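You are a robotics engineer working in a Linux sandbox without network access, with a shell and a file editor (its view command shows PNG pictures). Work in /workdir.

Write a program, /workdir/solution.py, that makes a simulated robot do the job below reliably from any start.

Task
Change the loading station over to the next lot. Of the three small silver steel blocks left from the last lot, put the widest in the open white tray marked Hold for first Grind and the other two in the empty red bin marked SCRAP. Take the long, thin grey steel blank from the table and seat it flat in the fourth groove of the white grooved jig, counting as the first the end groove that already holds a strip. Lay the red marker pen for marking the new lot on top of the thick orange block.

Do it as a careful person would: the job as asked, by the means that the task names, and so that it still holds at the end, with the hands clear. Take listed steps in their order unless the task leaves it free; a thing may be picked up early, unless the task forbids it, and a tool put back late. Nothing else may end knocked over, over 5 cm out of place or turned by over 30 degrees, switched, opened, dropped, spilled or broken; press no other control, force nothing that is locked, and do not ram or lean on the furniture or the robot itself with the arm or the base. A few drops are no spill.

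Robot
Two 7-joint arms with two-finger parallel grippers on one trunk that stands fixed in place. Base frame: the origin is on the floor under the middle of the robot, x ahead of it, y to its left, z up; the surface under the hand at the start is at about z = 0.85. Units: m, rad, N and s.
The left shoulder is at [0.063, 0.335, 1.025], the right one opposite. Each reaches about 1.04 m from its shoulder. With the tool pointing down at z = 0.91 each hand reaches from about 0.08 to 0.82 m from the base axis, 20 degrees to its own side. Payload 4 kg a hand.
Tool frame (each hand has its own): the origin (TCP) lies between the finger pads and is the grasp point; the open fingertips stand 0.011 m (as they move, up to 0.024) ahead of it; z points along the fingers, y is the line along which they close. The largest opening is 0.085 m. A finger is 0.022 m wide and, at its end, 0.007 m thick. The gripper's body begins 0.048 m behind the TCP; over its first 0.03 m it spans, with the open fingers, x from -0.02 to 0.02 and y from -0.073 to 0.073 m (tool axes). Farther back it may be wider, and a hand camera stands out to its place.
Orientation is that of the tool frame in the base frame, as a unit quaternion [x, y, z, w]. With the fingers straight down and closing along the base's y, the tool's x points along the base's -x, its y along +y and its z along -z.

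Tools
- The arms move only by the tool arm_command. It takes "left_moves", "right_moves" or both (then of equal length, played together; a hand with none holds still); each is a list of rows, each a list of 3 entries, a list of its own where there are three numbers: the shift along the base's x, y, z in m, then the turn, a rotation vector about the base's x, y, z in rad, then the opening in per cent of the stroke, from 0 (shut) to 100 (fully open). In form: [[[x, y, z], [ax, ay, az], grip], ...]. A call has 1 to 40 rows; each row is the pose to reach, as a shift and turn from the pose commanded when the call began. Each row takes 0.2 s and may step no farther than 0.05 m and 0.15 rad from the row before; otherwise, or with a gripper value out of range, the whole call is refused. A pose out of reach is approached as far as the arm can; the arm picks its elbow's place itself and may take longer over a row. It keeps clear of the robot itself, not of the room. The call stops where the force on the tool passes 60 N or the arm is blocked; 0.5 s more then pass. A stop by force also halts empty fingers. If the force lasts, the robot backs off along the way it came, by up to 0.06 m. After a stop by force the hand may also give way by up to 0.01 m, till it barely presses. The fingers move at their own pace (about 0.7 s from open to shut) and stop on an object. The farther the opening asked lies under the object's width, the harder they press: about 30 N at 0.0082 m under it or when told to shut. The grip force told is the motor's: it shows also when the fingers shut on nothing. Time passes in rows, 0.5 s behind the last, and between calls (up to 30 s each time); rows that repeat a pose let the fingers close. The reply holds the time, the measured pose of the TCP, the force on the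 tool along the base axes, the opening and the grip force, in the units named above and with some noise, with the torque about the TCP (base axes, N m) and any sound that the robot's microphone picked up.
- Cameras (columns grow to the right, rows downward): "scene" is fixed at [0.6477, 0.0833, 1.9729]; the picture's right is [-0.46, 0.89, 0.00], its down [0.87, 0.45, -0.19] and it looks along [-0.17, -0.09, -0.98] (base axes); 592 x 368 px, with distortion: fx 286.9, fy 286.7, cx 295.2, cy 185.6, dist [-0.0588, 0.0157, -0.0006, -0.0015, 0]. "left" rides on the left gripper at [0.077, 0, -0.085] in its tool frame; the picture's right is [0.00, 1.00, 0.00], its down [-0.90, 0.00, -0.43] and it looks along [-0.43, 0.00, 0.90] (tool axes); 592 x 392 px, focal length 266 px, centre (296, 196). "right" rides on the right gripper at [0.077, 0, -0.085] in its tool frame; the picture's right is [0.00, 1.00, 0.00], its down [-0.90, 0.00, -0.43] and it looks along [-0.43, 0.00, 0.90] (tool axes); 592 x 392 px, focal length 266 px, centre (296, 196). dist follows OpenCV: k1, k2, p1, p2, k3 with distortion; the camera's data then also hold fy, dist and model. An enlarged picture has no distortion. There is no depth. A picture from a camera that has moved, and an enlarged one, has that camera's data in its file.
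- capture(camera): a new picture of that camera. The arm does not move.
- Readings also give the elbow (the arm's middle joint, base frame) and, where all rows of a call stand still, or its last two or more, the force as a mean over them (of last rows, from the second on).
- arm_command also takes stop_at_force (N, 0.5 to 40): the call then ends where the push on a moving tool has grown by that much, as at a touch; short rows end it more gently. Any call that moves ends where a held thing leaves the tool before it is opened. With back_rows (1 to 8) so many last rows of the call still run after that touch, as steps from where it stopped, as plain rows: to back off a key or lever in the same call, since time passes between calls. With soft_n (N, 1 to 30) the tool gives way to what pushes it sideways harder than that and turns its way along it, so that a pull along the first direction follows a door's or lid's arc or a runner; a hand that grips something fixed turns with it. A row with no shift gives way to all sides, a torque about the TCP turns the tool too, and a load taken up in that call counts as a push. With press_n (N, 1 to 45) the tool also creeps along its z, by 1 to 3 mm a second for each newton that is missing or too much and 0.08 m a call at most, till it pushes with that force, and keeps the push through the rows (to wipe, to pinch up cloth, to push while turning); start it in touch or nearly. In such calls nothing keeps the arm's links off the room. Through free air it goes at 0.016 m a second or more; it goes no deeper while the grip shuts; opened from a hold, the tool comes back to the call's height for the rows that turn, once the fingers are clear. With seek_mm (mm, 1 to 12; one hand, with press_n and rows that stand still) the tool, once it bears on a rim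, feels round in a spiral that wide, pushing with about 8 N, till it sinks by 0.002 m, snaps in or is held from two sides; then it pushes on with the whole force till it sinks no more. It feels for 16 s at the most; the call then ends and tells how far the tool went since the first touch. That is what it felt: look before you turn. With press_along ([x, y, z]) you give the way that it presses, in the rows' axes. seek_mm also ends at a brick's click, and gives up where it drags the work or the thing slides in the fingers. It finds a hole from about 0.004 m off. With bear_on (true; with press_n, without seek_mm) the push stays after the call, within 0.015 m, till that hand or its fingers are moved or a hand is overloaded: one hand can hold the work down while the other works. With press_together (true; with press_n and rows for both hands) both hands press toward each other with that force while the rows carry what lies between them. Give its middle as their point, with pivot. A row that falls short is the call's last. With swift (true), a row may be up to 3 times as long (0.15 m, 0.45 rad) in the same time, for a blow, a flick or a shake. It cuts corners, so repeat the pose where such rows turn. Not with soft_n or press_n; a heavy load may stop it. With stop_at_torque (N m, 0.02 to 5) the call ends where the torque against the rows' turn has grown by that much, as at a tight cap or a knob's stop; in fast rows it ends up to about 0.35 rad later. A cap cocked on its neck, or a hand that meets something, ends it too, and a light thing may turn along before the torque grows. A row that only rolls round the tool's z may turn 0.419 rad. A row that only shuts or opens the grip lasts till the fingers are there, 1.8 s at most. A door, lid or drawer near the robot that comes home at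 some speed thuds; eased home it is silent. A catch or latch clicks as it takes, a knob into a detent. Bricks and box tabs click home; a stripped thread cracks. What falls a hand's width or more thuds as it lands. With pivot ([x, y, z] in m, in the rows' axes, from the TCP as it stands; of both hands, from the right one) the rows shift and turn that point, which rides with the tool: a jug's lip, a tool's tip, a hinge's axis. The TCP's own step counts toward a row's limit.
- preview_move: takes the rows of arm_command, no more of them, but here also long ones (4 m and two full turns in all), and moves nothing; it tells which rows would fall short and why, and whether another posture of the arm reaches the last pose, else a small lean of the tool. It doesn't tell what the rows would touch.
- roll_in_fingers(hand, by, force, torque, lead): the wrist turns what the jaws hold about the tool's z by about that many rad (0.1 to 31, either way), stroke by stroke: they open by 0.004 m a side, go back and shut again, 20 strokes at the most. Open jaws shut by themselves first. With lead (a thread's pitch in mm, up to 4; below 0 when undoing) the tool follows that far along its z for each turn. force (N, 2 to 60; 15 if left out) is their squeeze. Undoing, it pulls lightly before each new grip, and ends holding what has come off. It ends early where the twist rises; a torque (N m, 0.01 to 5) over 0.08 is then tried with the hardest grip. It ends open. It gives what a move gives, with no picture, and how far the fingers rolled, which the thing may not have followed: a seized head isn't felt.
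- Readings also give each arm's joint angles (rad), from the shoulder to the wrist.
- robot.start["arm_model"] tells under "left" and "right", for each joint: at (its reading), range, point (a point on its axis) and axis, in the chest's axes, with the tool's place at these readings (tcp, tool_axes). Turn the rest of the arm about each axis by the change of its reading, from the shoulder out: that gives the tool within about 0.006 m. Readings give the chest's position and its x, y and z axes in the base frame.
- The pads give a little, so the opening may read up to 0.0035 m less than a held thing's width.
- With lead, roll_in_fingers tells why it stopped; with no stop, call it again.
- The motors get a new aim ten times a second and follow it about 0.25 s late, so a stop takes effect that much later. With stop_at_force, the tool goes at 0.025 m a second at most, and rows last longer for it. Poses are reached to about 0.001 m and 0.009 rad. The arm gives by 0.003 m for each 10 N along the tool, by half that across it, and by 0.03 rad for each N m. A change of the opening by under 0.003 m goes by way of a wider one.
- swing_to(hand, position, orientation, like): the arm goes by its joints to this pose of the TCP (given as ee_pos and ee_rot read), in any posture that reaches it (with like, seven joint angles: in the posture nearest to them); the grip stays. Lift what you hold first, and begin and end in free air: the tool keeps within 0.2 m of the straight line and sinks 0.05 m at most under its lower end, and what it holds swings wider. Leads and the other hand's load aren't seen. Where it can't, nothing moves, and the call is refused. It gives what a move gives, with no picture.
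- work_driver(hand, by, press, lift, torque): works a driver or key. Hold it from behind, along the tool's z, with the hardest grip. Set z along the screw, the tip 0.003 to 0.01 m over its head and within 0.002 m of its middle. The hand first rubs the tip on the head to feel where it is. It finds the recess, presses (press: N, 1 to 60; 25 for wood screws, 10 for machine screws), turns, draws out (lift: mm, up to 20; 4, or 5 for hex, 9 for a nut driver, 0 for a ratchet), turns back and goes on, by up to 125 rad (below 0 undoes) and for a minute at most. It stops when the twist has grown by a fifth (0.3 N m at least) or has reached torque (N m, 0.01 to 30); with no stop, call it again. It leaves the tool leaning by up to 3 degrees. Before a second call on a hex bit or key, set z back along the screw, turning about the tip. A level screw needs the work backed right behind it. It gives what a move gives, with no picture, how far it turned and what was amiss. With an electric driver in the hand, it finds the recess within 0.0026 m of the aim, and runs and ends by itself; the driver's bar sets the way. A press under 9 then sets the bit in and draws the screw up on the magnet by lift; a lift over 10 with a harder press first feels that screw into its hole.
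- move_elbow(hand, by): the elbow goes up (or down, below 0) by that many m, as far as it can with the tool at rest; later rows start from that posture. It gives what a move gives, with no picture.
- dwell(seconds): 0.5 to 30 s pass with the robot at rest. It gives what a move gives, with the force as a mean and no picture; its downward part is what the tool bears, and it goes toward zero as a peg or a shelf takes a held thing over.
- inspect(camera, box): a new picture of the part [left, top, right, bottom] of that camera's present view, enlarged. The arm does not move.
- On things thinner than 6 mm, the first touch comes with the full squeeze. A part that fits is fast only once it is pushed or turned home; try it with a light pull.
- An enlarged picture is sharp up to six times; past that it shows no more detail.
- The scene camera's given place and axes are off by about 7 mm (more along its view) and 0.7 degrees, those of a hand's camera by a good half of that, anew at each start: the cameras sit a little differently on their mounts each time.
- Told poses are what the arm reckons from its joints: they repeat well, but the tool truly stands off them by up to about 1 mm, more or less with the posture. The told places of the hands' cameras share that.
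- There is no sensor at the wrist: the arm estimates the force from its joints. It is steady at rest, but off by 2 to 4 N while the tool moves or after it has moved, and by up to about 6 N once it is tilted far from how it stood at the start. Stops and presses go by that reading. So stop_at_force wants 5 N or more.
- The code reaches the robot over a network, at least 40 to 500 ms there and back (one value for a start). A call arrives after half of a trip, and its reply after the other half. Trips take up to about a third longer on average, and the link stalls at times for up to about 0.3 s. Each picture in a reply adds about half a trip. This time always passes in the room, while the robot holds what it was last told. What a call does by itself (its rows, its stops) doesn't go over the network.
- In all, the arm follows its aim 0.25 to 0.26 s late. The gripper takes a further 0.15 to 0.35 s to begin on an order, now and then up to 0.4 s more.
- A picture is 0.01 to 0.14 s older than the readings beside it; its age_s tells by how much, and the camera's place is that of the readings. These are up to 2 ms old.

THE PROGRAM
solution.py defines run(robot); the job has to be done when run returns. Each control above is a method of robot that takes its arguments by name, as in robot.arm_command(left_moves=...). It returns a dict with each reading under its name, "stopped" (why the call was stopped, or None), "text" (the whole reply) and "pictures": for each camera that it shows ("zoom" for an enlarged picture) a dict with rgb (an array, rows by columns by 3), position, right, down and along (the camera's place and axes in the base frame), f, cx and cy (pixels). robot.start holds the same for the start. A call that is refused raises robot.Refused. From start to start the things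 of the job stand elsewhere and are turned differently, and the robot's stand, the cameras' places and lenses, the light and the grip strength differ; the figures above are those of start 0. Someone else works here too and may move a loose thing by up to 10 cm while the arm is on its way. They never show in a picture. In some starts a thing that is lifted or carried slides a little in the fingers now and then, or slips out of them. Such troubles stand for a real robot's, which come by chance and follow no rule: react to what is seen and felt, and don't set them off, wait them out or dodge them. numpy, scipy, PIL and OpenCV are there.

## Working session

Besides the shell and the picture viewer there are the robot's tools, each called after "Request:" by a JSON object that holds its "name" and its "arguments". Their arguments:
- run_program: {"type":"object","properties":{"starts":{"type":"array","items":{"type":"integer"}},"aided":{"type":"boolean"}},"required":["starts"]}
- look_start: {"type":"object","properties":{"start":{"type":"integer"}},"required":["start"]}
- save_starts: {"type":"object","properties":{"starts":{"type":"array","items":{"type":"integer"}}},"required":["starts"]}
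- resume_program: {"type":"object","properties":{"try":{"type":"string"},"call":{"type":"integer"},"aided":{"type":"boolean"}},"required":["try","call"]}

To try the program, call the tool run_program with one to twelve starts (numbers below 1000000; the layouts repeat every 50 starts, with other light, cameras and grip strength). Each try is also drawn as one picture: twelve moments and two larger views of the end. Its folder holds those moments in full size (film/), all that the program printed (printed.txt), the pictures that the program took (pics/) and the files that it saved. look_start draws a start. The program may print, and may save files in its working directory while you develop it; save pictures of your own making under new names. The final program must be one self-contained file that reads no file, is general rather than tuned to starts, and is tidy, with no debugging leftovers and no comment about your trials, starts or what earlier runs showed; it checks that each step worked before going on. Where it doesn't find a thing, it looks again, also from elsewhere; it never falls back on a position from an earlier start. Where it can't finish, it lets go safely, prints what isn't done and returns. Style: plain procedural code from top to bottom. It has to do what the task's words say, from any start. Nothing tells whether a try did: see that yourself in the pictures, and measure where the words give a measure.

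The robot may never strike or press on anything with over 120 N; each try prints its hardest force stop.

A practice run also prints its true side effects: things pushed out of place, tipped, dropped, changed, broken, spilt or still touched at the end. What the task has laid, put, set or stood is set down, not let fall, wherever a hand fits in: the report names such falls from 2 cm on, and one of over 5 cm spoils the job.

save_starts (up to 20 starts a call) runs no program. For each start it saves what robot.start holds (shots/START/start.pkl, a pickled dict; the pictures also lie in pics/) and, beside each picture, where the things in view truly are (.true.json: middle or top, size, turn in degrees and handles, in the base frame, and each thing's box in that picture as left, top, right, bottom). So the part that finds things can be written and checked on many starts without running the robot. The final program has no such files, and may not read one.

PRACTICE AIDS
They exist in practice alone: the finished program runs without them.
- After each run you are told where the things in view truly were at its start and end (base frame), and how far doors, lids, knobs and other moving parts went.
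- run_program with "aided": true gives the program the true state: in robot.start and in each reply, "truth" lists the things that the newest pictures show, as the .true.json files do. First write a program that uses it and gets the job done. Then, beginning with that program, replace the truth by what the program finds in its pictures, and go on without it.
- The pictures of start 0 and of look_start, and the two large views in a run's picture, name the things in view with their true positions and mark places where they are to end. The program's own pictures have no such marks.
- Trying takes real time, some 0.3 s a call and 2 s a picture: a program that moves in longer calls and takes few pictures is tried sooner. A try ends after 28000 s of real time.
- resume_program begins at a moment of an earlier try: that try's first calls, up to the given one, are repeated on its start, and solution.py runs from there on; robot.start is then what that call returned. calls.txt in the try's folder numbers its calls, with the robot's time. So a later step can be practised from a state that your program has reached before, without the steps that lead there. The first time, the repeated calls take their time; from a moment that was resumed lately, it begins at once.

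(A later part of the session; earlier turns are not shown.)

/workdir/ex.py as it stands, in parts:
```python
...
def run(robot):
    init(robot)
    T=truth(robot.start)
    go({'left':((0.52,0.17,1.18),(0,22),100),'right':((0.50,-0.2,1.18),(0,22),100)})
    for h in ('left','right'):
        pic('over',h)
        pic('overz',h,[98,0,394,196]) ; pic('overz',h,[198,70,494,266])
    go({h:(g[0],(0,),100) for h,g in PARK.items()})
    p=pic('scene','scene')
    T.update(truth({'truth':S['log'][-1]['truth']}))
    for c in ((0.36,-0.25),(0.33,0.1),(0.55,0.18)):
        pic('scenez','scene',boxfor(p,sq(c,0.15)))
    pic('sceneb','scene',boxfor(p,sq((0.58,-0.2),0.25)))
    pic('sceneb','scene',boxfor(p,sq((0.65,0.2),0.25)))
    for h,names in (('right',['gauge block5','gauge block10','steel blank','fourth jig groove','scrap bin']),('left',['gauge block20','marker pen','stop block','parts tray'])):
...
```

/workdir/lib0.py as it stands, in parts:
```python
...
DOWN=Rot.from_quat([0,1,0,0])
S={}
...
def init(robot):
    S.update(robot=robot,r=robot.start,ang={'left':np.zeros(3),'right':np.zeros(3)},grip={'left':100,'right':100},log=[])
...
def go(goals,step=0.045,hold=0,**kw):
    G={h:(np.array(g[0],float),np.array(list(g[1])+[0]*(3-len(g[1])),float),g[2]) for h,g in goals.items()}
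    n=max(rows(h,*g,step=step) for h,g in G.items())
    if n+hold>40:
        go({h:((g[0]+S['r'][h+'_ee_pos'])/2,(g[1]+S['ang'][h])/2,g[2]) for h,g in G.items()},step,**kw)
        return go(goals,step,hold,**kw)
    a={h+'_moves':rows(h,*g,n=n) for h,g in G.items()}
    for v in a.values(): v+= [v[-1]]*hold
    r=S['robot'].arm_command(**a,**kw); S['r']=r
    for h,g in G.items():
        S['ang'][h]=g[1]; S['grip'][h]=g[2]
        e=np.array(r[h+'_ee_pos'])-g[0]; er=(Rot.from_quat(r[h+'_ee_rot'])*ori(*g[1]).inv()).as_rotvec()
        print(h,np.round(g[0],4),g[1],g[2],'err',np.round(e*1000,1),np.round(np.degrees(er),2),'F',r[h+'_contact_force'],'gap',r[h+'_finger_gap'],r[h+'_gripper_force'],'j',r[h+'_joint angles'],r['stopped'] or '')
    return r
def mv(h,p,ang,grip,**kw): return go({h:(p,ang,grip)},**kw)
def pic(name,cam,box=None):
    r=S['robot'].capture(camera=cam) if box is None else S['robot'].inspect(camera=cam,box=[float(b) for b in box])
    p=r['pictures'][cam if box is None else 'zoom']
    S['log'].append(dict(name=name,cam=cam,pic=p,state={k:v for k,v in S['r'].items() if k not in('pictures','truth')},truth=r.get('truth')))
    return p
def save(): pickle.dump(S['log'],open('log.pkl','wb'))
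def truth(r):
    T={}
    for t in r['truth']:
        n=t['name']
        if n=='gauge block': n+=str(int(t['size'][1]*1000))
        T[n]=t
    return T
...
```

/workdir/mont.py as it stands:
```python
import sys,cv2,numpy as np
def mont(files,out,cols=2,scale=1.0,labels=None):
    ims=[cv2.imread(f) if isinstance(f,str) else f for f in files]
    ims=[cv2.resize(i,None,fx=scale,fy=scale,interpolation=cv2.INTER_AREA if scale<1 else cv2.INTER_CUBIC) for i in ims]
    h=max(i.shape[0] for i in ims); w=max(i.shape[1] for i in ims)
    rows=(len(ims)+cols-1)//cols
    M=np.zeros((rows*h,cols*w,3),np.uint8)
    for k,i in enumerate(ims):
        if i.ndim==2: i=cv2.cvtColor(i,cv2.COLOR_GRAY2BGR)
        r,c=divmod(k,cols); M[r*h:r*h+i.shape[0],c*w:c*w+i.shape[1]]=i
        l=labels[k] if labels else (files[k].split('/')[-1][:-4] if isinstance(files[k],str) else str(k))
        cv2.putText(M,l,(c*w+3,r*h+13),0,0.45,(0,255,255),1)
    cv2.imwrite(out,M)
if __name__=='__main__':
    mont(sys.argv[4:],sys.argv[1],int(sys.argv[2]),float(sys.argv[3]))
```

Request:
{"name": "run_program", "arguments": {"starts": [0,3,9], "aided": true}}

```text
start 0: the program crashed; ended at 7 s after 15 calls; force stops 0; side effects: none; picture: runs/005_start0/film.png
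truly, at the start (base frame, m): gauge block middle [0.344, -0.169, 0.854], turned 114.0 degrees; scrap bin middle [0.71, -0.211, 0.907], turned 0.0 degrees; gauge block middle [0.337, -0.288, 0.854], turned 126.0 degrees; gauge block middle [0.579, 0.214, 0.854], turned -21.0 degrees; parts tray middle [0.774, 0.287, 0.876], turned -179.0 degrees; steel blank middle [0.333, -0.003, 0.851], turned -76.0 degrees; fourth jig groove top [0.536, -0.136, 0.9], turned -90.0 degrees; marker pen middle [0.51, 0.174, 0.859], turned -73.0 degrees; stop block middle [0.559, 0.041, 0.875], turned -90.0 degrees; loading jig middle [0.536, -0.156, 0.878], turned -90.0 degrees; ground strip middle [0.536, -0.03, 0.902], turned 0.0 degrees
truly, at the end (base frame, m): gauge block middle [0.344, -0.169, 0.854], turned 114.0 degrees; scrap bin middle [0.71, -0.211, 0.907], turned 0.0 degrees; gauge block middle [0.337, -0.288, 0.854], turned 126.0 degrees; gauge block middle [0.579, 0.214, 0.854], turned -21.0 degrees; parts tray middle [0.774, 0.287, 0.876], turned -179.0 degrees; steel blank middle [0.333, -0.003, 0.851], turned -76.0 degrees; fourth jig groove top [0.536, -0.136, 0.9], turned -90.0 degrees; marker pen middle [0.51, 0.174, 0.859], turned -73.0 degrees; stop block middle [0.559, 0.041, 0.875], turned -90.0 degrees; loading jig middle [0.536, -0.156, 0.878], turned -90.0 degrees; ground strip middle [0.536, -0.03, 0.902], turned 0.0 degrees; plastic guide middle [0.47, -0.443, 0.86], turned -91.0 degrees; plastic spacer middle [0.457, -0.461, 0.86], turned -91.0 degrees; plastic spacer middle [0.468, -0.469, 0.862], turned -95.0 degrees; plastic spacer middle [0.46, -0.469, 0.86], turned -91.0 degrees; plastic spacer middle [0.465, -0.477, 0.86], turned -91.0 degrees
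left [0.52 0.17 1.18] [ 0. 22.  0.] 100 err [-72.9  -4.1  13.8] [ -0.65 -10.41   0.24] F [-2.2, 0.6, -0.3] gap 0.0852 0.0 j [0.112, 0.469, -0.485, 0.838, 0.105, 2.046, 2.609] 
right [ 0.5  -0.2   1.18] [ 0. 22.  0.] 100 err [-62.3   8.6   8.3] [ 0.25 -8.45  0.07] F [0.4, 0.2, 1.2] gap 0.0852 0.0 j [0.309, 0.407, 0.028, 0.915, -0.089, 2.047, 2.831] 
left [0.22 0.56 1.15] [0. 0. 0.] 100 err [ 223.7 -389.5   43.5] [-1.03 12.4   0.23] F [-1.0, -0.8, -0.3] gap 0.0852 0.0 j [0.152, 0.45, -0.36, 0.852, 0.04, 2.047, 2.662] 
right [ 0.22 -0.58  1.15] [0. 0. 0.] 100 err [212.6 382.7  37.1] [ 0.11 14.59  0.11] F [-0.2, 0.0, -0.5] gap 0.0852 0.0 j [0.154, 0.415, -0.243, 0.923, -0.002, 2.051, 2.756] 
Traceback (most recent call last):
  File "solution.py", line 76, in run
    mv(h,(c[0],c[1],z),(yaw,),100)
    ~~^^^^^^^^^^^^^^^^^^^^^^^^^^^^
  File "solution.py", line 26, in mv
    def mv(h,p,ang,grip,**kw): return go({h:(p,ang,grip)},**kw)
                                      ~~^^^^^^^^^^^^^^^^^^^^^^^
  File "solution.py", line 20, in go
    r=S['robot'].arm_command(**a,**kw); S['r']=r
Refused: row 1 steps farther than a row can; nothing moved

start 3: the program crashed; ended at 6 s after 8 calls; force stops 0; side effects: none; picture: runs/005_start3/film.png
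truly, at the start (base frame, m): gauge block middle [0.255, -0.103, 0.854], turned -28.0 degrees; scrap bin middle [0.596, -0.134, 0.907], turned -18.0 degrees; gauge block middle [0.307, -0.279, 0.854], turned 8.0 degrees; gauge block middle [0.437, 0.211, 0.854], turned -152.0 degrees; parts tray middle [0.674, 0.332, 0.876], turned -90.0 degrees; steel blank middle [0.243, 0.082, 0.851], turned 92.0 degrees; fourth jig groove top [0.386, -0.086, 0.9], turned -90.0 degrees; marker pen middle [0.346, 0.219, 0.859], turned 69.0 degrees; stop block middle [0.409, 0.091, 0.875], turned -90.0 degrees; loading jig middle [0.386, -0.105, 0.878], turned -90.0 degrees; ground strip middle [0.386, 0.021, 0.902], turned 0.0 degrees; plastic guide middle [0.32, -0.393, 0.86], turned -91.0 degrees; plastic spacer middle [0.308, -0.411, 0.86], turned -91.0 degrees; line two start button middle [0.723, -0.132, 0.982], slid to -0.0 (shut 0.0, open 0.004); plastic spacer middle [0.318, -0.419, 0.862], turned -94.0 degrees; plastic spacer middle [0.31, -0.419, 0.86], turned -91.0 degrees
truly, at the end (base frame, m): gauge block middle [0.255, -0.103, 0.854], turned -28.0 degrees; scrap bin middle [0.596, -0.134, 0.907], turned -18.0 degrees; gauge block middle [0.307, -0.279, 0.854], turned 8.0 degrees; gauge block middle [0.437, 0.211, 0.854], turned -152.0 degrees; parts tray middle [0.674, 0.332, 0.876], turned -90.0 degrees; steel blank middle [0.243, 0.082, 0.851], turned 92.0 degrees; fourth jig groove top [0.386, -0.086, 0.9], turned -90.0 degrees; marker pen middle [0.346, 0.219, 0.859], turned 69.0 degrees; stop block middle [0.409, 0.091, 0.875], turned -90.0 degrees; loading jig middle [0.386, -0.105, 0.878], turned -90.0 degrees; ground strip middle [0.386, 0.021,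 0.902], turned 0.0 degrees; line two start button middle [0.723, -0.132, 0.982], slid to -0.0 (shut 0.0, open 0.004); plastic guide middle [0.32, -0.393, 0.86], turned -91.0 degrees; plastic spacer middle [0.308, -0.411, 0.86], turned -91.0 degrees; plastic spacer middle [0.318, -0.419, 0.862], turned -94.0 degrees; plastic spacer middle [0.31, -0.419, 0.86], turned -91.0 degrees
truly, parts that move: line two start button slides from 0 (shut) to 4 (open) mm: -0 at the start, -0 to -0 on the way, -0 at the end
left [0.52 0.17 1.18] [ 0. 22.  0.] 100 err [-92.5  14.9  29.2] [ -0.88 -11.09   0.29] F [0.7, -1.1, -0.6] gap 0.0853 0.1 j [0.288, 0.365, -0.051, 0.901, -0.066, 2.051, 2.779] 
right [ 0.5  -0.2   1.18] [ 0. 22.  0.] 100 err [-58.8  26.9  -9.6] [ 0.11 -9.03 -0.02] F [0.4, 0.8, 0.0] gap 0.0853 0.1 j [0.237, 0.422, -0.175, 0.955, -0.023, 1.979, 2.73] 
Traceback (most recent call last):
  File "solution.py", line 59, in run
    go({h:(g[0],(0,),100) for h,g in PARK.items()})
    ~~^^^^^^^^^^^^^^^^^^^^^^^^^^^^^^^^^^^^^^^^^^^^^
  File "solution.py", line 20, in go
    r=S['robot'].arm_command(**a,**kw); S['r']=r
Refused: row 1 steps farther than a row can; nothing moved

start 9: the program crashed; ended at 12 s after 15 calls; force stops 0; side effects: none; picture: runs/005_start9/film.png
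truly, at the start (base frame, m): gauge block middle [0.342, -0.202, 0.854], turned 9.0 degrees; scrap bin middle [0.683, -0.277, 0.907], turned 4.0 degrees; gauge block middle [0.303, -0.291, 0.854], turned 112.0 degrees; gauge block middle [0.572, 0.214, 0.854], turned -125.0 degrees; parts tray middle [0.774, 0.232, 0.876], turned -90.0 degrees; steel blank middle [0.32, 0.01, 0.851], turned 0.0 degrees; fourth jig groove top [0.486, -0.186, 0.9], turned -90.0 degrees; marker pen middle [0.341, 0.178, 0.859], turned -129.0 degrees; stop block middle [0.534, 0.081, 0.875], turned -55.0 degrees; ground strip middle [0.486, -0.08, 0.902], turned 0.0 degrees; loading jig middle [0.486, -0.206, 0.878], turned -90.0 degrees
truly, at the end (base frame, m): gauge block middle [0.342, -0.202, 0.854], turned 9.0 degrees; scrap bin middle [0.683, -0.277, 0.907], turned 4.0 degrees; gauge block middle [0.303, -0.291, 0.854], turned 112.0 degrees; gauge block middle [0.572, 0.214, 0.854], turned -125.0 degrees; parts tray middle [0.774, 0.232, 0.876], turned -90.0 degrees; steel blank middle [0.32, 0.01, 0.851], turned 0.0 degrees; fourth jig groove top [0.486, -0.186, 0.9], turned -90.0 degrees; marker pen middle [0.341, 0.178, 0.859], turned -129.0 degrees; stop block middle [0.534, 0.081, 0.875], turned -55.0 degrees; loading jig middle [0.486, -0.206, 0.878], turned -90.0 degrees; ground strip middle [0.486, -0.08, 0.902], turned 0.0 degrees; plastic guide middle [0.42, -0.493, 0.86], turned -91.0 degrees; plastic spacer middle [0.407, -0.511, 0.86], turned -91.0 degrees
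left [0.52 0.17 1.18] [ 0. 22.  0.] 100 err [-64.7 -21.5  -9.9] [ 0.09 -8.56 -0.13] F [-1.0, -1.8, -1.4] gap 0.0853 0.0 j [0.384, 0.482, 0.033, 0.852, -0.105, 2.026, 2.754] 
right [ 0.5  -0.2   1.18] [ 0. 22.  0.] 100 err [-77.2   2.2  19.8] [-0.23 -9.6   0.04] F [-0.4, 1.0, -1.2] gap 0.0853 0.0 j [0.45, 0.354, 0.265, 0.958, -0.145, 2.051, 2.899] 
left [0.22 0.56 1.15] [0. 0. 0.] 100 err [ 221.  -388.1   21. ] [-0.46 16.55  0.11] F [-0.2, -0.3, -1.3] gap 0.0853 0.0 j [0.22, 0.473, -0.201, 0.892, -0.035, 2.049, 2.717] 
right [ 0.22 -0.58  1.15] [0. 0. 0.] 100 err [191.1 364.3  47.2] [ 1.03 14.36 -0.11] F [1.7, -1.1, -0.8] gap 0.0853 0.0 j [0.194, 0.333, -0.086, 1.002, -0.065, 2.046, 2.838] 
Traceback (most recent call last):
  File "solution.py", line 76, in run
    mv(h,(c[0],c[1],z),(yaw,),100)
    ~~^^^^^^^^^^^^^^^^^^^^^^^^^^^^
  File "solution.py", line 26, in mv
    def mv(h,p,ang,grip,**kw): return go({h:(p,ang,grip)},**kw)
                                      ~~^^^^^^^^^^^^^^^^^^^^^^^
  File "solution.py", line 20, in go
    r=S['robot'].arm_command(**a,**kw); S['r']=r
Refused: row 1 steps farther than a row can; nothing moved
```

```bash
cd /workdir; python3 - <<'E'
s=open('lib0.py').read()
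s=s.replace("""        S['ang'][h]=g[1]; S['grip'][h]=g[2]
""","""        a=(DOWN.inv()*Rot.from_quat(r[h+'_ee_rot'])).as_euler('ZYX',degrees=True); a[0]*=-1
        mid=(S['ang'][h][0]+g[1][0])/2
        a[0]=(a[0]-mid+180)%360-180+mid
        S['ang'][h]=a; S['grip'][h]=g[2]
""").replace("        print(h,np.round(g[0],4)","        say(h,np.round(g[0],4)")
s=s.replace("S={}\n","S={}\ndef say(*a): print(*a,file=open('say.txt','a'))\n")
open('lib0.py','w').write(s)
s=open('ex.py').read()
s=s.replace("go({'left':((0.52,0.17,1.18),(0,22),100),'right':((0.50,-0.2,1.18),(0,22),100)})","go({'left':((0.40,0.17,1.15),(0,),100),'right':((0.38,-0.2,1.15),(0,),100)})")
s=s.replace("pic('overz',h,[98,0,394,196]) ; pic('overz',h,[198,70,494,266])","pic('overz',h,[148,20,444,216])")
open('ex.py','w').write(s)
E
cat lib0.py ex.py > solution.py
```

```text
(no output)
```

Request:
{"name": "run_program", "arguments": {"starts": [3], "aided": true}}

```text
start 3: the program ran to its end; ended at 55 s after 41 calls; force stops 0; side effects: none; picture: runs/006_start3/film.png
truly, at the start (base frame, m): gauge block middle [0.255, -0.103, 0.854], turned -28.0 degrees; scrap bin middle [0.596, -0.134, 0.907], turned -18.0 degrees; gauge block middle [0.307, -0.279, 0.854], turned 8.0 degrees; gauge block middle [0.437, 0.211, 0.854], turned -152.0 degrees; parts tray middle [0.674, 0.332, 0.876], turned -90.0 degrees; steel blank middle [0.243, 0.082, 0.851], turned 92.0 degrees; fourth jig groove top [0.386, -0.086, 0.9], turned -90.0 degrees; marker pen middle [0.346, 0.219, 0.859], turned 69.0 degrees; stop block middle [0.409, 0.091, 0.875], turned -90.0 degrees; loading jig middle [0.386, -0.105, 0.878], turned -90.0 degrees; ground strip middle [0.386, 0.021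, 0.902], turned 0.0 degrees; plastic guide middle [0.32, -0.393, 0.86], turned -91.0 degrees; plastic spacer middle [0.308, -0.411, 0.86], turned -91.0 degrees; line two start button middle [0.723, -0.132, 0.982], slid to -0.0 (shut 0.0, open 0.004); plastic spacer middle [0.318, -0.419, 0.862], turned -94.0 degrees; plastic spacer middle [0.31, -0.419, 0.86], turned -91.0 degrees
truly, at the end (base frame, m): gauge block middle [0.255, -0.103, 0.854], turned -28.0 degrees; scrap bin middle [0.596, -0.134, 0.907], turned -18.0 degrees; gauge block middle [0.307, -0.279, 0.854], turned 8.0 degrees; gauge block middle [0.437, 0.211, 0.854], turned -152.0 degrees; parts tray middle [0.674, 0.332, 0.876], turned -90.0 degrees; steel blank middle [0.243, 0.082, 0.851], turned 92.0 degrees; fourth jig groove top [0.386, -0.086, 0.9], turned -90.0 degrees; marker pen middle [0.346, 0.219, 0.859], turned 69.0 degrees; stop block middle [0.409, 0.091, 0.875], turned -90.0 degrees; acrylic frame middle [0.318, -0.562, 0.854], turned -92.0 degrees; plastic guide middle [0.32, -0.495, 0.86], turned -92.0 degrees; plastic spacer middle [0.306, -0.434, 0.862], turned -94.0 degrees; plastic spacer middle [0.316, -0.442, 0.86], turned -91.0 degrees; plastic spacer middle [0.307, -0.434, 0.86], turned -91.0 degrees; microfibre cloth middle [0.341, 0.669, 0.853], its own corners [[0.167, 0.83, 0.853], [0.182, 0.506, 0.854], [0.505, 0.515, 0.853], [0.49, 0.838, 0.855]], 100% lying open; plastic spacer middle [0.315, -0.427, 0.86], turned -91.0 degrees
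truly, parts that move: line two start button slides from 0 (shut) to 4 (open) mm: -0 at the start, -0 to -0 on the way, -0 at the end; line two direction switch turns from -45 (shut) to 45 (open) degrees: 0 at the start, 0 to 0 on the way, 0 at the end
```

```bash
cd /workdir; cat runs/006_start3/say.txt; cat > show.py <<'E'
import sys,pickle,glob
from mont import mont
L=pickle.load(open(glob.glob('runs/'+sys.argv[1]+'*/log.pkl')[0],'rb'))
a,b=int(sys.argv[2]),int(sys.argv[3])
mont([l['pic']['rgb'][...,::-1].copy() for l in L[a:b]],'pics/a.png',3,float(sys.argv[4]) if len(sys.argv)>4 else 1,[f"{a+i} {l['name']}" for i,l in enumerate(L[a:b])])
print(len(L))
E
python3 show.py 006 0 12
```

```text
left [0.4  0.17 1.15] [0. 0. 0.] 100 err [-0.1  0.3 -0.3] [0. 0. 0.] F [0.2, 1.8, -0.3] gap 0.0853 0.1 j [0.709, 0.145, 0.332, 1.374, -0.047, 1.63, 2.759] 
right [ 0.38 -0.2   1.15] [0. 0. 0.] 100 err [-0.2  0.6 -0.6] [ 0.   -0.11 -0.11] F [1.2, 0.3, -0.1] gap 0.0853 0.1 j [0.241, 0.079, -0.159, 1.447, 0.012, 1.614, 2.74] 
left [0.22 0.56 1.15] [0. 0. 0.] 100 err [ 0.2  0.  -0.4] [0. 0. 0.] F [1.1, 0.8, -0.3] gap 0.0853 0.0 j [1.091, -0.764, 0.894, 1.625, 0.627, 1.976, 3.061] 
right [ 0.22 -0.58  1.15] [0. 0. 0.] 100 err [-0.2  0.2  1.2] [0. 0. 0.] F [0.4, 0.8, -0.2] gap 0.0853 0.1 j [1.141, -0.813, 0.897, 1.585, 0.686, 2.03, 3.061] 
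right [ 0.255 -0.103  0.98 ] [-28.   0.   0.] 100 err [ 0.1 -0.5 -0.7] [-0.44  0.11  0.23] F [1.7, 1.4, -1.1] gap 0.0853 0.1 j [1.159, 0.061, 0.319, 2.032, -0.017, 1.059, 1.826] 
right [ 0.307 -0.279  0.98 ] [8. 0. 0.] 100 err [0.9 0.2 0. ] [ 0.22  0.13 -0.09] F [0.4, 1.0, 0.2] gap 0.0853 0.1 j [1.232, -0.124, 0.956, 2.157, 0.11, 1.059, 2.946] 
right [0.243 0.082 0.98 ] [-88.   0.   0.] 100 err [-0.9 -1.1  0.1] [ 0.33 -0.16 -0.06] F [1.7, 1.6, 0.4] gap 0.0853 0.2 j [1.489, 0.407, 0.485, 1.604, -0.201, 1.176, 0.646] 
right [ 0.386 -0.086  1.03 ] [0. 0. 0.] 100 err [ 0.2  0.5 -0.8] [ 0.   -0.23  0.23] F [0.8, 0.9, -0.2] gap 0.0853 0.1 j [0.871, 0.257, 0.297, 1.625, -0.075, 1.271, 2.585] 
right [ 0.3862 -0.0855  1.15  ] [ 0.22918373 -0.2291819   0.00045837] 100 err [-0.1  0.5  1.1] [ 0.12 -0.11 -0.11] F [1.3, 2.0, 0.3] gap 0.0853 0.1 j [0.892, 0.222, 0.337, 1.278, -0.072, 1.648, 2.574] 
right [ 0.596 -0.134  1.15 ] [0. 0. 0.] 100 err [-0.1 -0.5 -0.4] [ 0.    0.11 -0.11] F [1.0, 1.1, -0.4] gap 0.0853 0.1 j [0.426, 0.73, 0.323, 0.454, -0.232, 1.976, 2.866] 
right [ 0.4    -0.1345  1.15  ] [0. 0. 0.] 100 err [1.  0.5 0. ] [-0.11  0.   -0.11] F [0.6, 1.0, -0.7] gap 0.0853 0.1 j [0.581, 0.19, 0.08, 1.312, -0.014, 1.641, 2.637] 
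right [ 0.22 -0.58  1.15] [0. 0. 0.] 100 err [-0.5  0.1  1.3] [0.   0.   0.11] F [1.2, 0.8, 0.0] gap 0.0853 0.0 j [1.14, -0.813, 0.895, 1.585, 0.686, 2.03, 3.061] 
left [0.437 0.211 0.98 ] [28.  0.  0.] 100 err [-0.2 -1.6  0.4] [0.03 0.36 0.02] F [0.4, 0.7, 0.6] gap 0.0853 0.2 j [2.616, -0.463, 2.018, 1.777, 0.443, 1.196, 1.923] 
left [0.346 0.219 0.98 ] [69.  0.  0.] 100 err [-0.4  1.4 -0.2] [ 0.1  -0.35  0.22] F [1.1, 0.8, 0.1] gap 0.0853 0.0 j [2.424, -0.112, 2.025, 2.04, 0.12, 1.051, 1.478] 
left [0.409 0.091 1.03 ] [0. 0. 0.] 100 err [ 0.6 -0.3  0.2] [ 0.11  0.   -0.46] F [-0.7, 0.5, -1.2] gap 0.0853 0.0 j [2.906, -0.536, 1.883, 1.587, 0.515, 1.403, 2.077] 
left [0.4096 0.0907 1.15  ] [-4.58363333e-01  4.58358444e-04 -1.14589687e-01] 100 err [-0.5  0.6  0.3] [-0.   -0.11  0.11] F [0.4, 1.7, -1.0] gap 0.0853 0.1 j [2.948, -0.469, 1.845, 1.244, 0.459, 1.744, 2.161] 
left [0.594 0.332 1.15 ] [0. 0. 0.] 100 err [-0.1  0.2 -0.7] [-0.11  0.23  0.  ] F [-1.4, -1.3, -0.2] gap 0.0853 0.1 j [2.717, -0.752, 1.918, 0.749, 0.763, 1.96, 2.801] 
left [0.4    0.3322 1.15  ] [0. 0. 0.] 100 err [ 1.2 -0.5 -0.3] [ 0.23 -0.11  0.11] F [0.6, -0.1, 0.6] gap 0.0853 0.0 j [1.901, -0.351, 1.468, 1.491, 0.354, 1.682, 2.742] 
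left [0.22 0.56 1.15] [0. 0. 0.] 100 err [ 0.4 -0.6  0.1] [0.   0.   0.11] F [-0.6, -0.2, -0.4] gap 0.0853 0.2 j [1.115, -0.782, 0.88, 1.623, 0.639, 1.995, 3.028] 
24
```

View /workdir/pics/a.png

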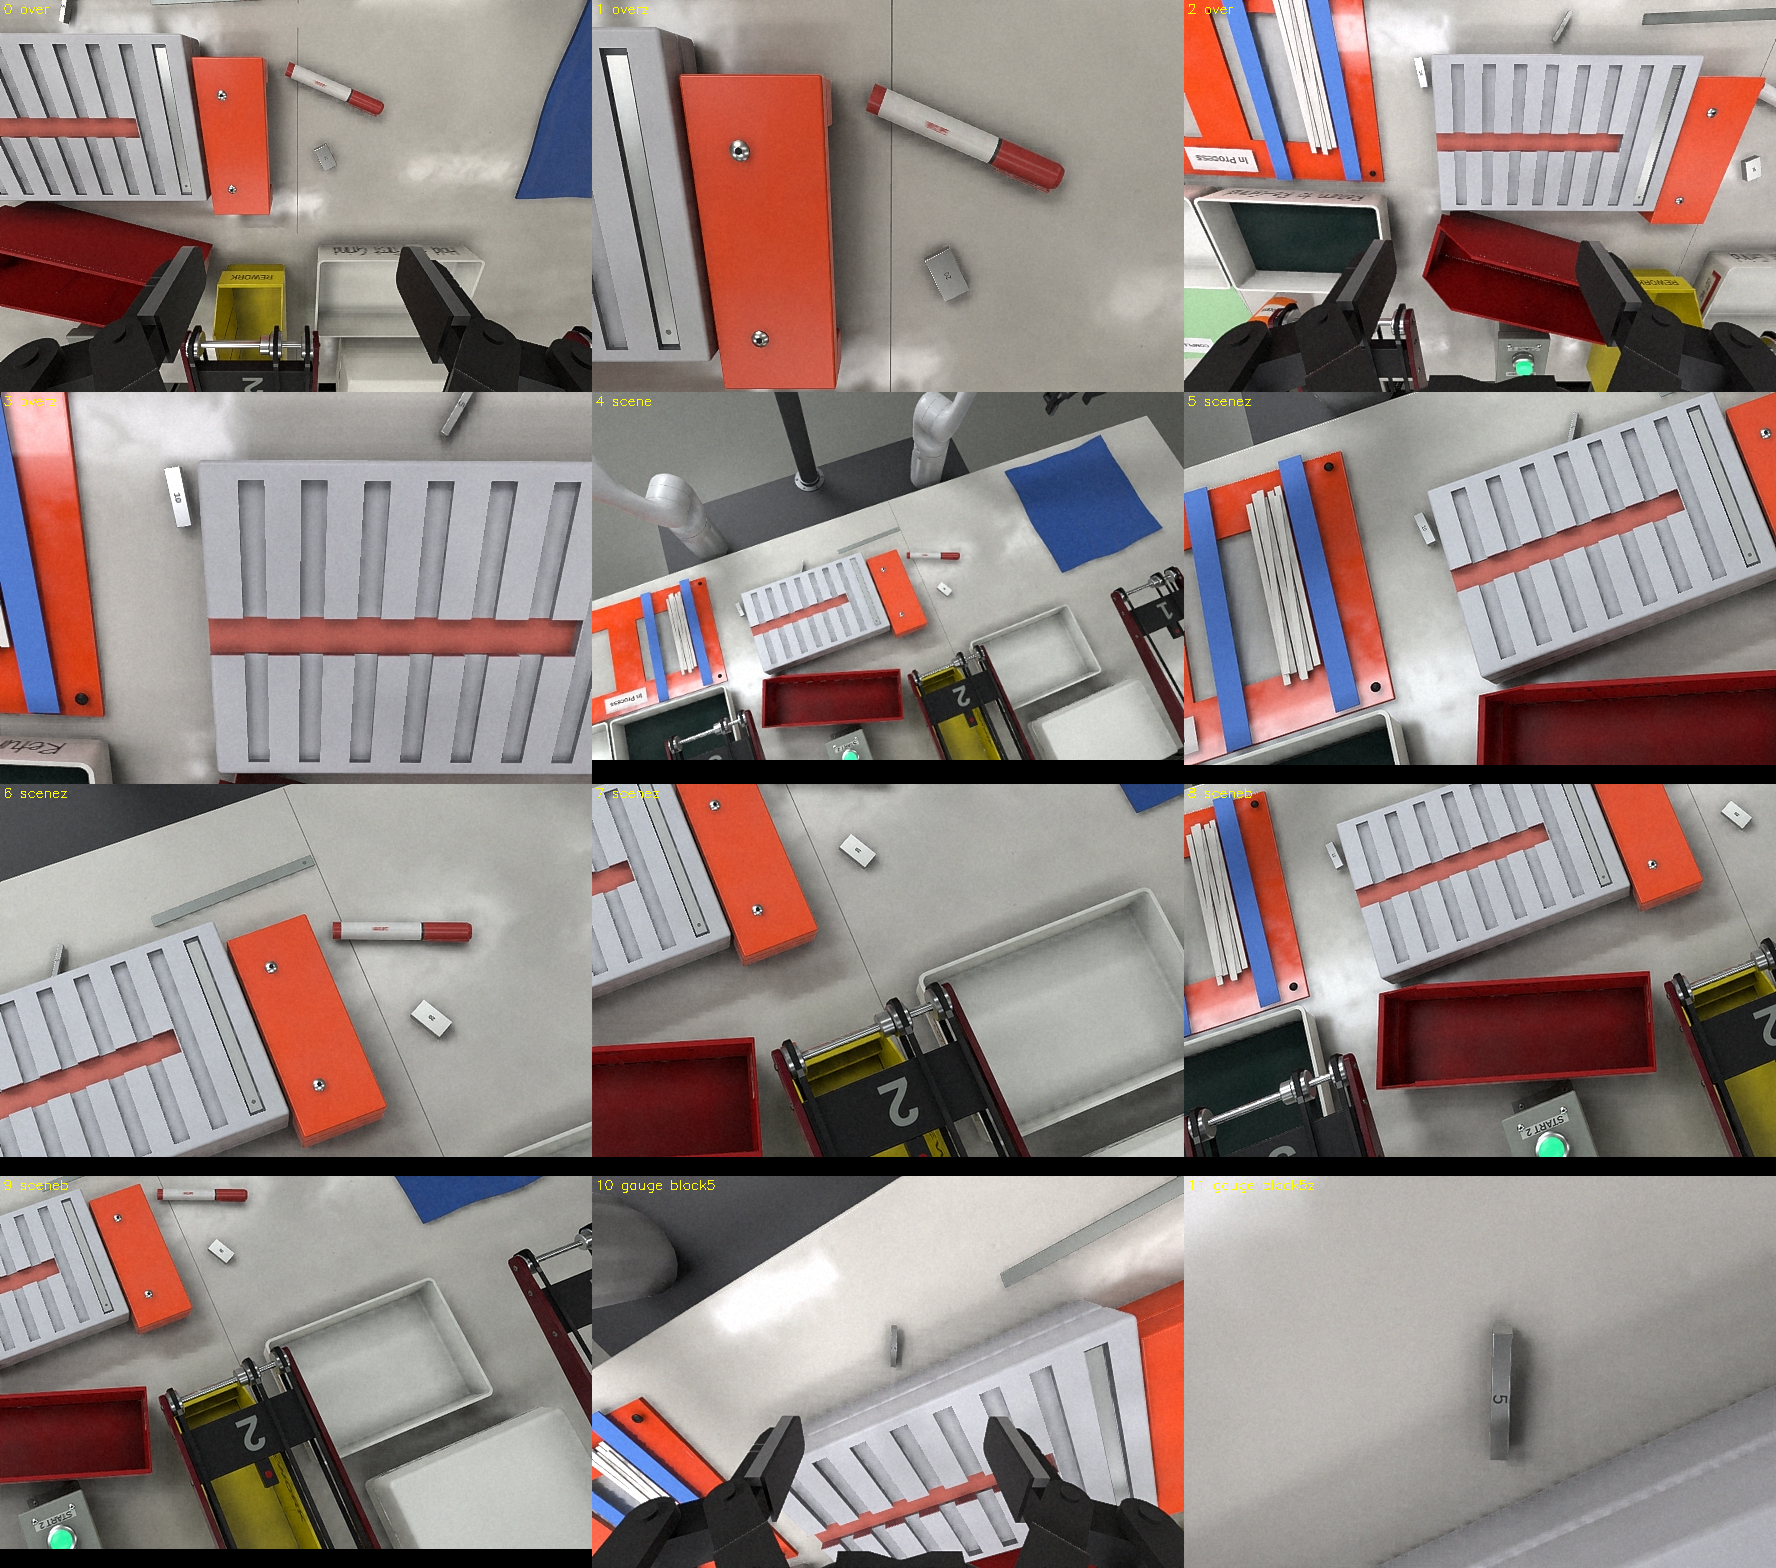

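```bash
cd /workdir; python3 show.py 006 12 24
```

```text
24
```

View /workdir/pics/a.png

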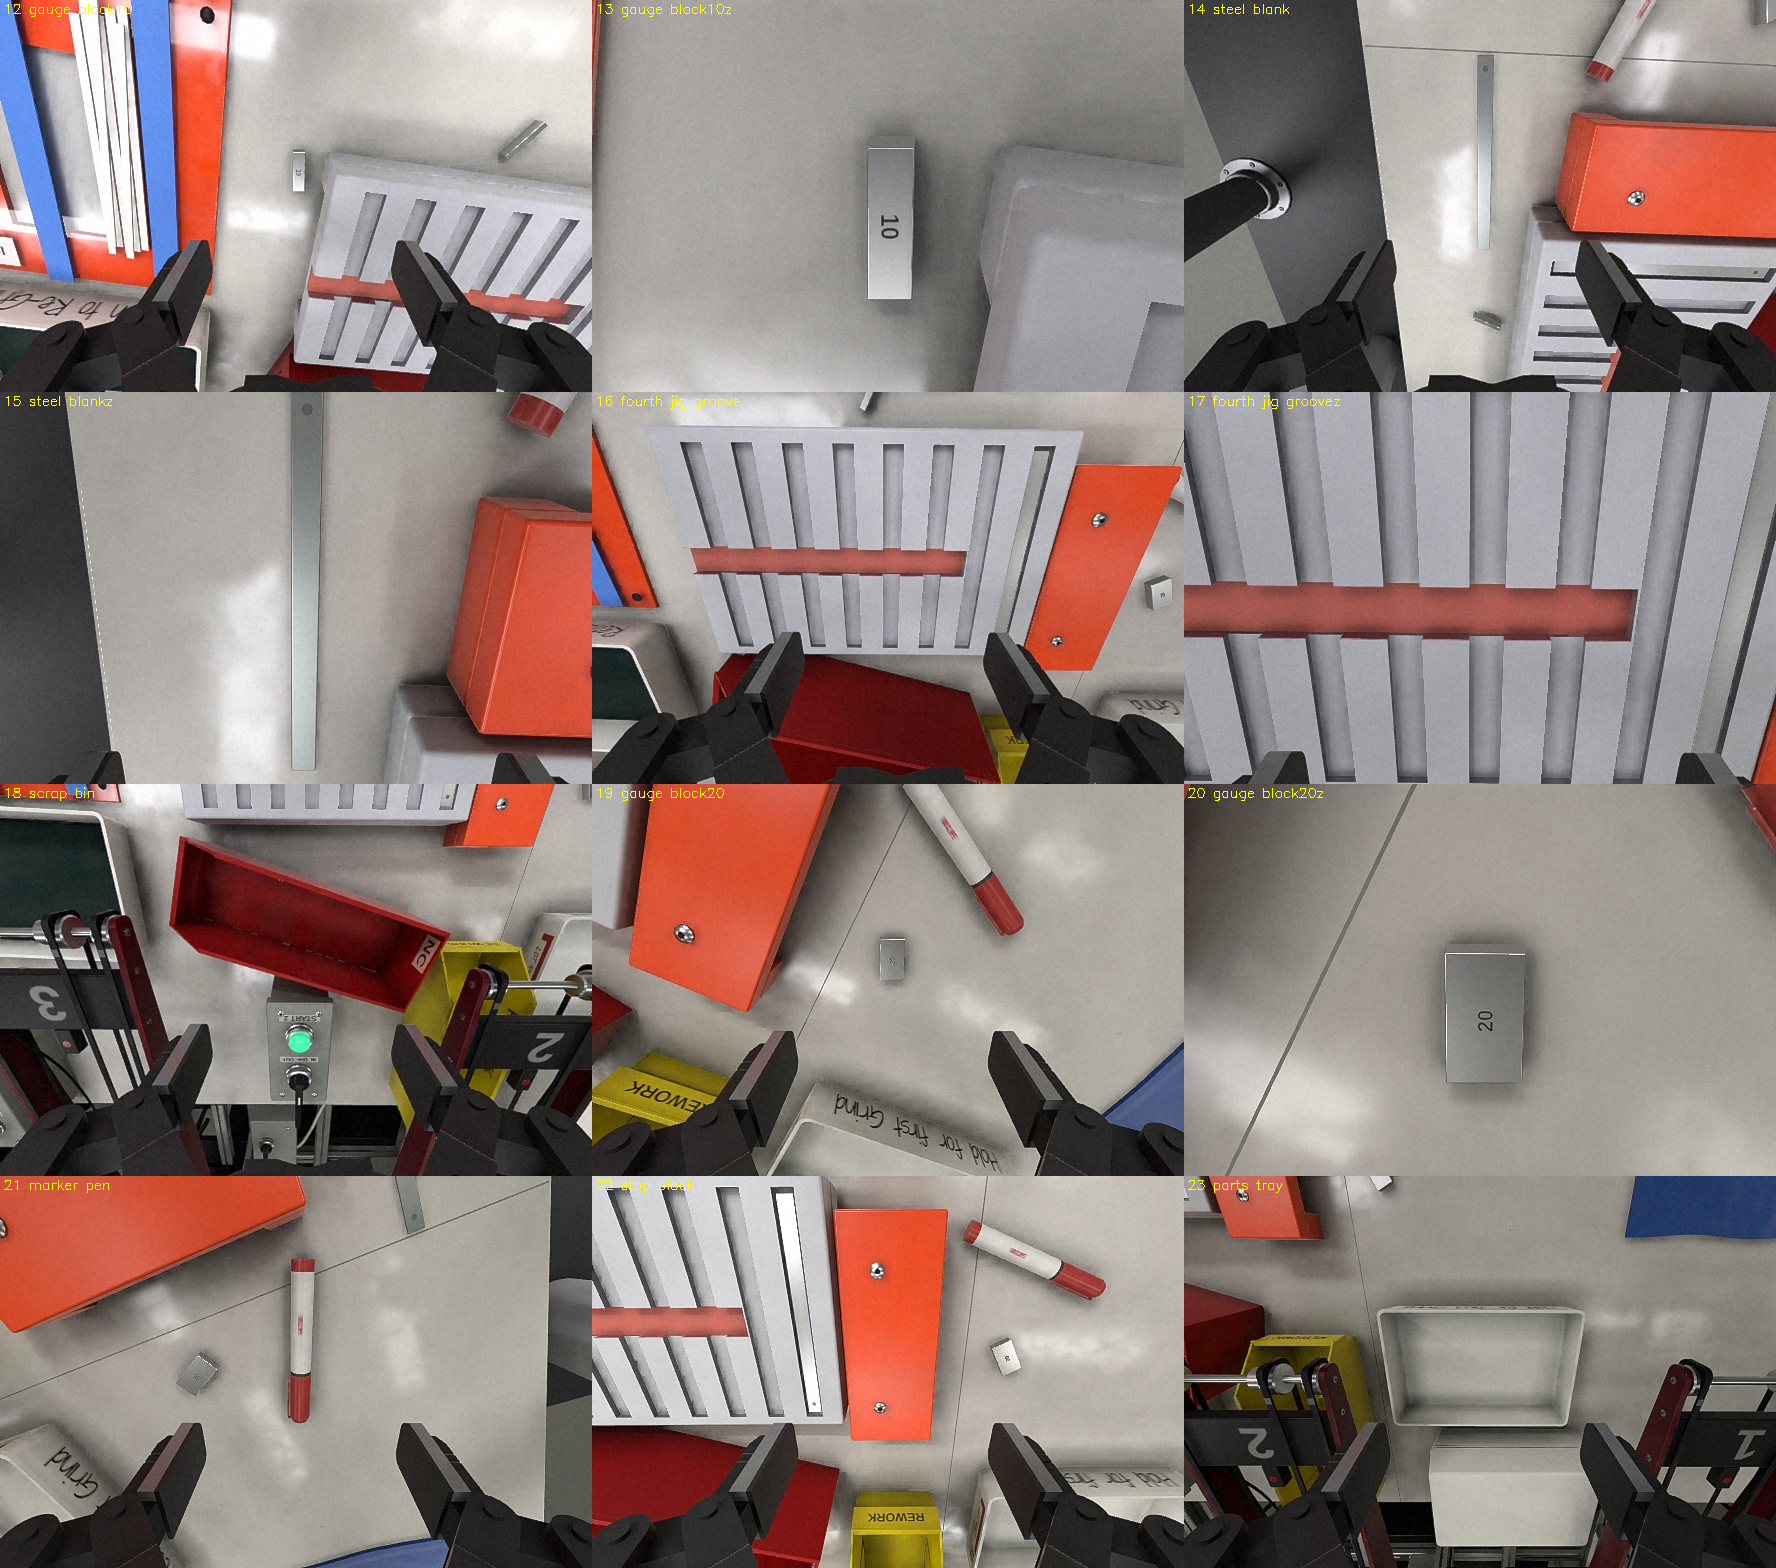

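```bash
cd /workdir; cat > ex.py <<'E'
PARK={'left':((0.27,0.42,1.12),(30,),100),'right':((0.27,-0.45,1.12),(-30,),100)}
def run(robot):
    init(robot)
    T=truth(robot.start)
    go(PARK)
    p=pic('scene','scene')
    j=np.array(T['loading jig']['centre'])
    for h,sg in (('right',-1),('left',1)):
        for yaw,dy in ((0,0),(0,-0.08),(0,0.1),(90,0),(180,0)):
            mv(h,(j[0],j[1]+dy,1.03),(sg*yaw,),100); pic('jig',h)
            if h=='right' and dy==0 and yaw!=90: pic('jigz',h,[148,20,444,216]); pic('jigz',h,[148,120,444,316])
        if h=='right':
            for dx,dy,z in ((0.05,-0.2,1.15),(0.12,-0.05,1.15),(0.17,-0.05,1.06),(0.05,0.05,1.15),(0.0,-0.05,1.06)):
                mv(h,(j[0]+dx,j[1]+dy,z),(0,),100); pic('bin',h)
        else:
            for dx,dy,z in ((0.0,0.2,1.03),(0.08,0.2,1.15),(0.1,0.35,1.15),(0.2,0.44,1.10),(0.1,0.6,1.15),(0.1,0.44,1.03)):
                mv(h,(j[0]+dx,j[1]+dy,z),(0,),100); pic('tray',h)
        mv(h,*PARK[h])
    save()
E
cat lib0.py ex.py > solution.py
```

```text
(no output)
```

Request:
{"name": "run_program", "arguments": {"starts": [12], "aided": true}}

```text
start 12: the program ran to its end; ended at 89 s after 50 calls; force stops 0; side effects: none; picture: runs/007_start12/film.png
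truly, at the start (base frame, m): gauge block middle [0.307, -0.009, 0.854], turned -4.0 degrees; scrap bin middle [0.61, -0.211, 0.907], turned 0.0 degrees; gauge block middle [0.278, -0.217, 0.854], turned -24.0 degrees; gauge block middle [0.518, 0.162, 0.854], turned -77.0 degrees; parts tray middle [0.724, 0.282, 0.876], turned -90.0 degrees; steel blank middle [0.228, 0.116, 0.851], turned 93.0 degrees; fourth jig groove top [0.436, -0.136, 0.9], turned -90.0 degrees; marker pen middle [0.319, 0.21, 0.859], turned 12.0 degrees; stop block middle [0.459, 0.041, 0.875], turned -90.0 degrees; ground strip middle [0.436, -0.03, 0.902], turned 0.0 degrees; loading jig middle [0.436, -0.156, 0.878], turned -90.0 degrees; plastic guide middle [0.37, -0.443, 0.86], turned -91.0 degrees; plastic spacer middle [0.357, -0.461, 0.86], turned -91.0 degrees
truly, at the end (base frame, m): scrap bin middle [0.61, -0.211, 0.907], turned 0.0 degrees; gauge block middle [0.278, -0.217, 0.854], turned -24.0 degrees; gauge block middle [0.518, 0.162, 0.854], turned -77.0 degrees; parts tray middle [0.724, 0.282, 0.876], turned -90.0 degrees; steel blank middle [0.228, 0.116, 0.851], turned 93.0 degrees; fourth jig groove top [0.436, -0.136, 0.9], turned -90.0 degrees; marker pen middle [0.319, 0.21, 0.859], turned 12.0 degrees; stop block middle [0.459, 0.041, 0.875], turned -90.0 degrees; plastic spacer middle [0.356, -0.484, 0.862], turned -95.0 degrees; plastic spacer middle [0.357, -0.461, 0.86], turned -91.0 degrees; plastic spacer middle [0.36, -0.469, 0.86], turned -91.0 degrees; plastic spacer middle [0.357, -0.484, 0.86], turned -91.0 degrees; plastic spacer middle [0.368, -0.469, 0.862], turned -95.0 degrees; plastic spacer middle [0.365, -0.477, 0.86], turned -91.0 degrees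; plastic guide middle [0.37, -0.443, 0.86], turned -91.0 degrees; plastic spacer middle [0.366, -0.492, 0.86], turned -91.0 degrees
truly, parts that move: line two start button slides from 0 (shut) to 4 (open) mm: -0 at the start, -0 to -0 on the way, -0 at the end; line two direction switch turns from -45 (shut) to 45 (open) degrees: 0 at the start, 0 to 0 on the way, 0 at the end
```

```bash
cd /workdir; cut -c1-200 runs/007*/say.txt; python3 show.py 007 0 26 0.8
```

```text
left [0.27 0.42 1.12] [30.  0.  0.] 100 err [-0.4 -0.7 -0.1] [0.08 0.14 0.02] F [-0.9, 0.0, -1.0] gap 0.0853 0.1 j [-0.429, -0.204, -0.016, 1.798, -0.002, 1.55, 3.032] 
right [ 0.27 -0.45  1.12] [-30.   0.   0.] 100 err [-0.8 -0.2 -0.4] [ 0.03  0.11 -0.13] F [-0.9, 1.6, -1.7] gap 0.0853 0.0 j [0.195, -0.23, 0.543, 1.791, 0.117, 1.552, 2.95] 
right [ 0.436 -0.156  1.03 ] [0. 0. 0.] 100 err [ 0.8 -0.6  0.5] [ 0.23 -0.11  0.23] F [-2.2, 1.2, -1.7] gap 0.0853 0.1 j [0.52, 0.269, 0.122, 1.595, -0.037, 1.276, 2.754] 
right [ 0.436 -0.236  1.03 ] [0. 0. 0.] 100 err [-0.1  1.3  0. ] [-0.34 -0.11 -0.11] F [0.2, -0.7, -1.7] gap 0.0853 0.0 j [0.424, 0.209, 0.216, 1.677, -0.042, 1.26, 2.939] 
right [ 0.436 -0.056  1.03 ] [0. 0. 0.] 100 err [ 0.5  0.6 -1. ] [0.11 0.23 0.23] F [-0.5, 0.5, -0.8] gap 0.0853 0.1 j [0.707, 0.391, 0.122, 1.422, -0.051, 1.332, 2.562] 
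right [ 0.436 -0.156  1.03 ] [-90.   0.   0.] 100 err [-0.5 -0.1  1.3] [-0.08  0.24 -0.16] F [-0.6, -1.2, 0.0] gap 0.0853 0.0 j [0.771, 0.283, 0.452, 1.597, -0.126, 1.297, 1.271] 
right [ 0.436 -0.156  1.03 ] [-180.    0.    0.] 100 err [ 0.4 -0.5 -0.2] [-0.46  0.11  0.11] F [1.5, 0.6, 0.4] gap 0.0853 0.0 j [0.976, 0.318, 0.74, 1.604, -0.213, 1.309, -0.202] 
right [ 0.486 -0.356  1.15 ] [0. 0. 0.] 100 err [ 0.  -0.1 -0.4] [-0.46  0.11 -0.34] F [-0.7, 0.9, -0.9] gap 0.0853 0.0 j [-0.407, 0.319, -0.532, 1.189, 0.169, 1.677, 3.051] 
right [ 0.556 -0.206  1.15 ] [0. 0. 0.] 100 err [-0.5  1.1 -0.6] [-0.11  0.11  0.11] F [-0.9, -0.6, -0.4] gap 0.0853 0.1 j [0.012, 0.557, -0.539, 0.836, 0.283, 1.808, 2.728] 
right [ 0.606 -0.206  1.06 ] [0. 0. 0.] 100 err [ 0.2 -2.1  1.3] [ 0.34 -0.23  0.11] F [-0.1, -0.1, -0.4] gap 0.0853 0.1 j [-0.01, 0.67, -0.524, 0.929, 0.312, 1.604, 2.742] 
right [ 0.486 -0.106  1.15 ] [0. 0. 0.] 100 err [-0.6  0.7  0.1] [-0.23  0.    0.  ] F [0.9, -0.5, -0.5] gap 0.0853 0.0 j [0.192, 0.473, -0.574, 0.976, 0.258, 1.754, 2.475] 
right [ 0.436 -0.206  1.06 ] [0. 0. 0.] 100 err [ 0.5  0.3 -0.1] [0.23 0.   0.  ] F [-0.4, 0.2, -0.7] gap 0.0853 0.1 j [-0.133, 0.262, -0.583, 1.557, 0.143, 1.367, 2.679] 
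right [ 0.27 -0.45  1.12] [-30.   0.   0.] 100 err [ 0.3  0.3 -0.4] [ 0.25  0.05 -0.02] F [-1.2, -0.1, -2.7] gap 0.0853 0.0 j [-0.19, -0.185, 0.262, 1.78, 0.044, 1.543, 3.065] 
left [ 0.436 -0.156  1.03 ] [0. 0. 0.] 100 err [0.9 1.2 0.8] [ 0.23  0.   -0.11] F [0.2, -0.7, -3.1] gap 0.0853 0.1 j [0.721, 0.862, -0.63, 0.688, 0.469, 1.688, 2.035] 
left [ 0.436 -0.236  1.03 ] [0. 0. 0.] 100 err [-1.  16.  -1.6] [-0.11 -0.34  0.  ] F [-1.0, 0.0, -1.7] gap 0.0853 0.0 j [0.955, 1.11, -0.55, 0.079, 0.534, 1.958, 2.143] 
left [ 0.436 -0.056  1.03 ] [0. 0. 0.] 100 err [-0.6 -1.   0.2] [-0.11  0.   -0.11] F [0.4, -0.3, -0.8] gap 0.0853 0.1 j [0.489, 0.648, -0.632, 1.11, 0.365, 1.489, 2.094] 
left [ 0.436 -0.156  1.03 ] [90.  0.  0.] 100 err [0.6 0.6 1.1] [-0.08 -0.08  0.  ] F [-1.0, -0.9, -1.4] gap 0.0853 0.2 j [0.824, 0.81, -0.262, 0.703, 0.19, 1.642, 0.578] 
left [ 0.436 -0.156  1.03 ] [180.   0.   0.] 100 err [-0.1 -0.6 -0.4] [-0.11  0.11  0.  ] F [0.6, -0.7, -1.5] gap 0.0853 0.0 j [0.918, 0.796, 0.026, 0.71, -0.023, 1.635, -0.902] 
left [0.436 0.044 1.03 ] [0. 0. 0.] 100 err [-0.5  0.9 -0.6] [-0.34  0.11 -0.23] F [0.0, -0.1, 0.0] gap 0.0853 0.0 j [0.202, 0.497, -0.717, 1.384, 0.319, 1.375, 2.225] 
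left [0.516 0.044 1.15 ] [0. 0. 0.] 100 err [ 0.3 -0.6  1.2] [0.11 0.23 0.34] F [-1.1, -1.3, -3.0] gap 0.0853 0.1 j [0.342, 0.667, -0.658, 0.663, 0.408, 1.899, 2.384] 
left [0.536 0.194 1.15 ] [0. 0. 0.] 100 err [ 0.7 -0.9 -1.5] [ 0.23 -0.11 -0.11] F [-0.3, 0.4, -1.8] gap 0.0853 0.0 j [-0.042, 0.534, -0.691, 0.916, 0.342, 1.785, 2.642] 
left [0.636 0.284 1.1  ] [0. 0. 0.] 100 err [-0.7 -0.2  1.1] [ 0.   -0.23 -0.11] F [-0.7, -0.8, -0.9] gap 0.0853 0.1 j [-0.12, 0.75, -0.635, 0.668, 0.429, 1.803, 2.875] 
left [0.536 0.444 1.15 ] [0. 0. 0.] 100 err [-0.5  0.2  1. ] [ 0.   -0.23  0.23] F [0.6, -0.6, -2.9] gap 0.0853 0.1 j [-0.663, 0.574, -0.955, 0.935, 0.475, 1.815, 3.058] 
left [0.536 0.284 1.03 ] [0. 0. 0.] 100 err [ 0.3  1.1 -1.1] [0.   0.23 0.23] F [-0.4, -0.4, -1.3] gap 0.0853 0.0 j [-0.436, 0.585, -0.932, 1.349, 0.463, 1.436, 2.662] 
left [0.27 0.42 1.12] [30.  0.  0.] 100 err [ 0.2 -0.1 -0.9] [-0.14  0.08 -0.45] F [-0.7, -2.6, -1.8] gap 0.0853 0.1 j [-0.506, -0.202, -0.07, 1.799, -0.016, 1.546, 3.063] 
26
```

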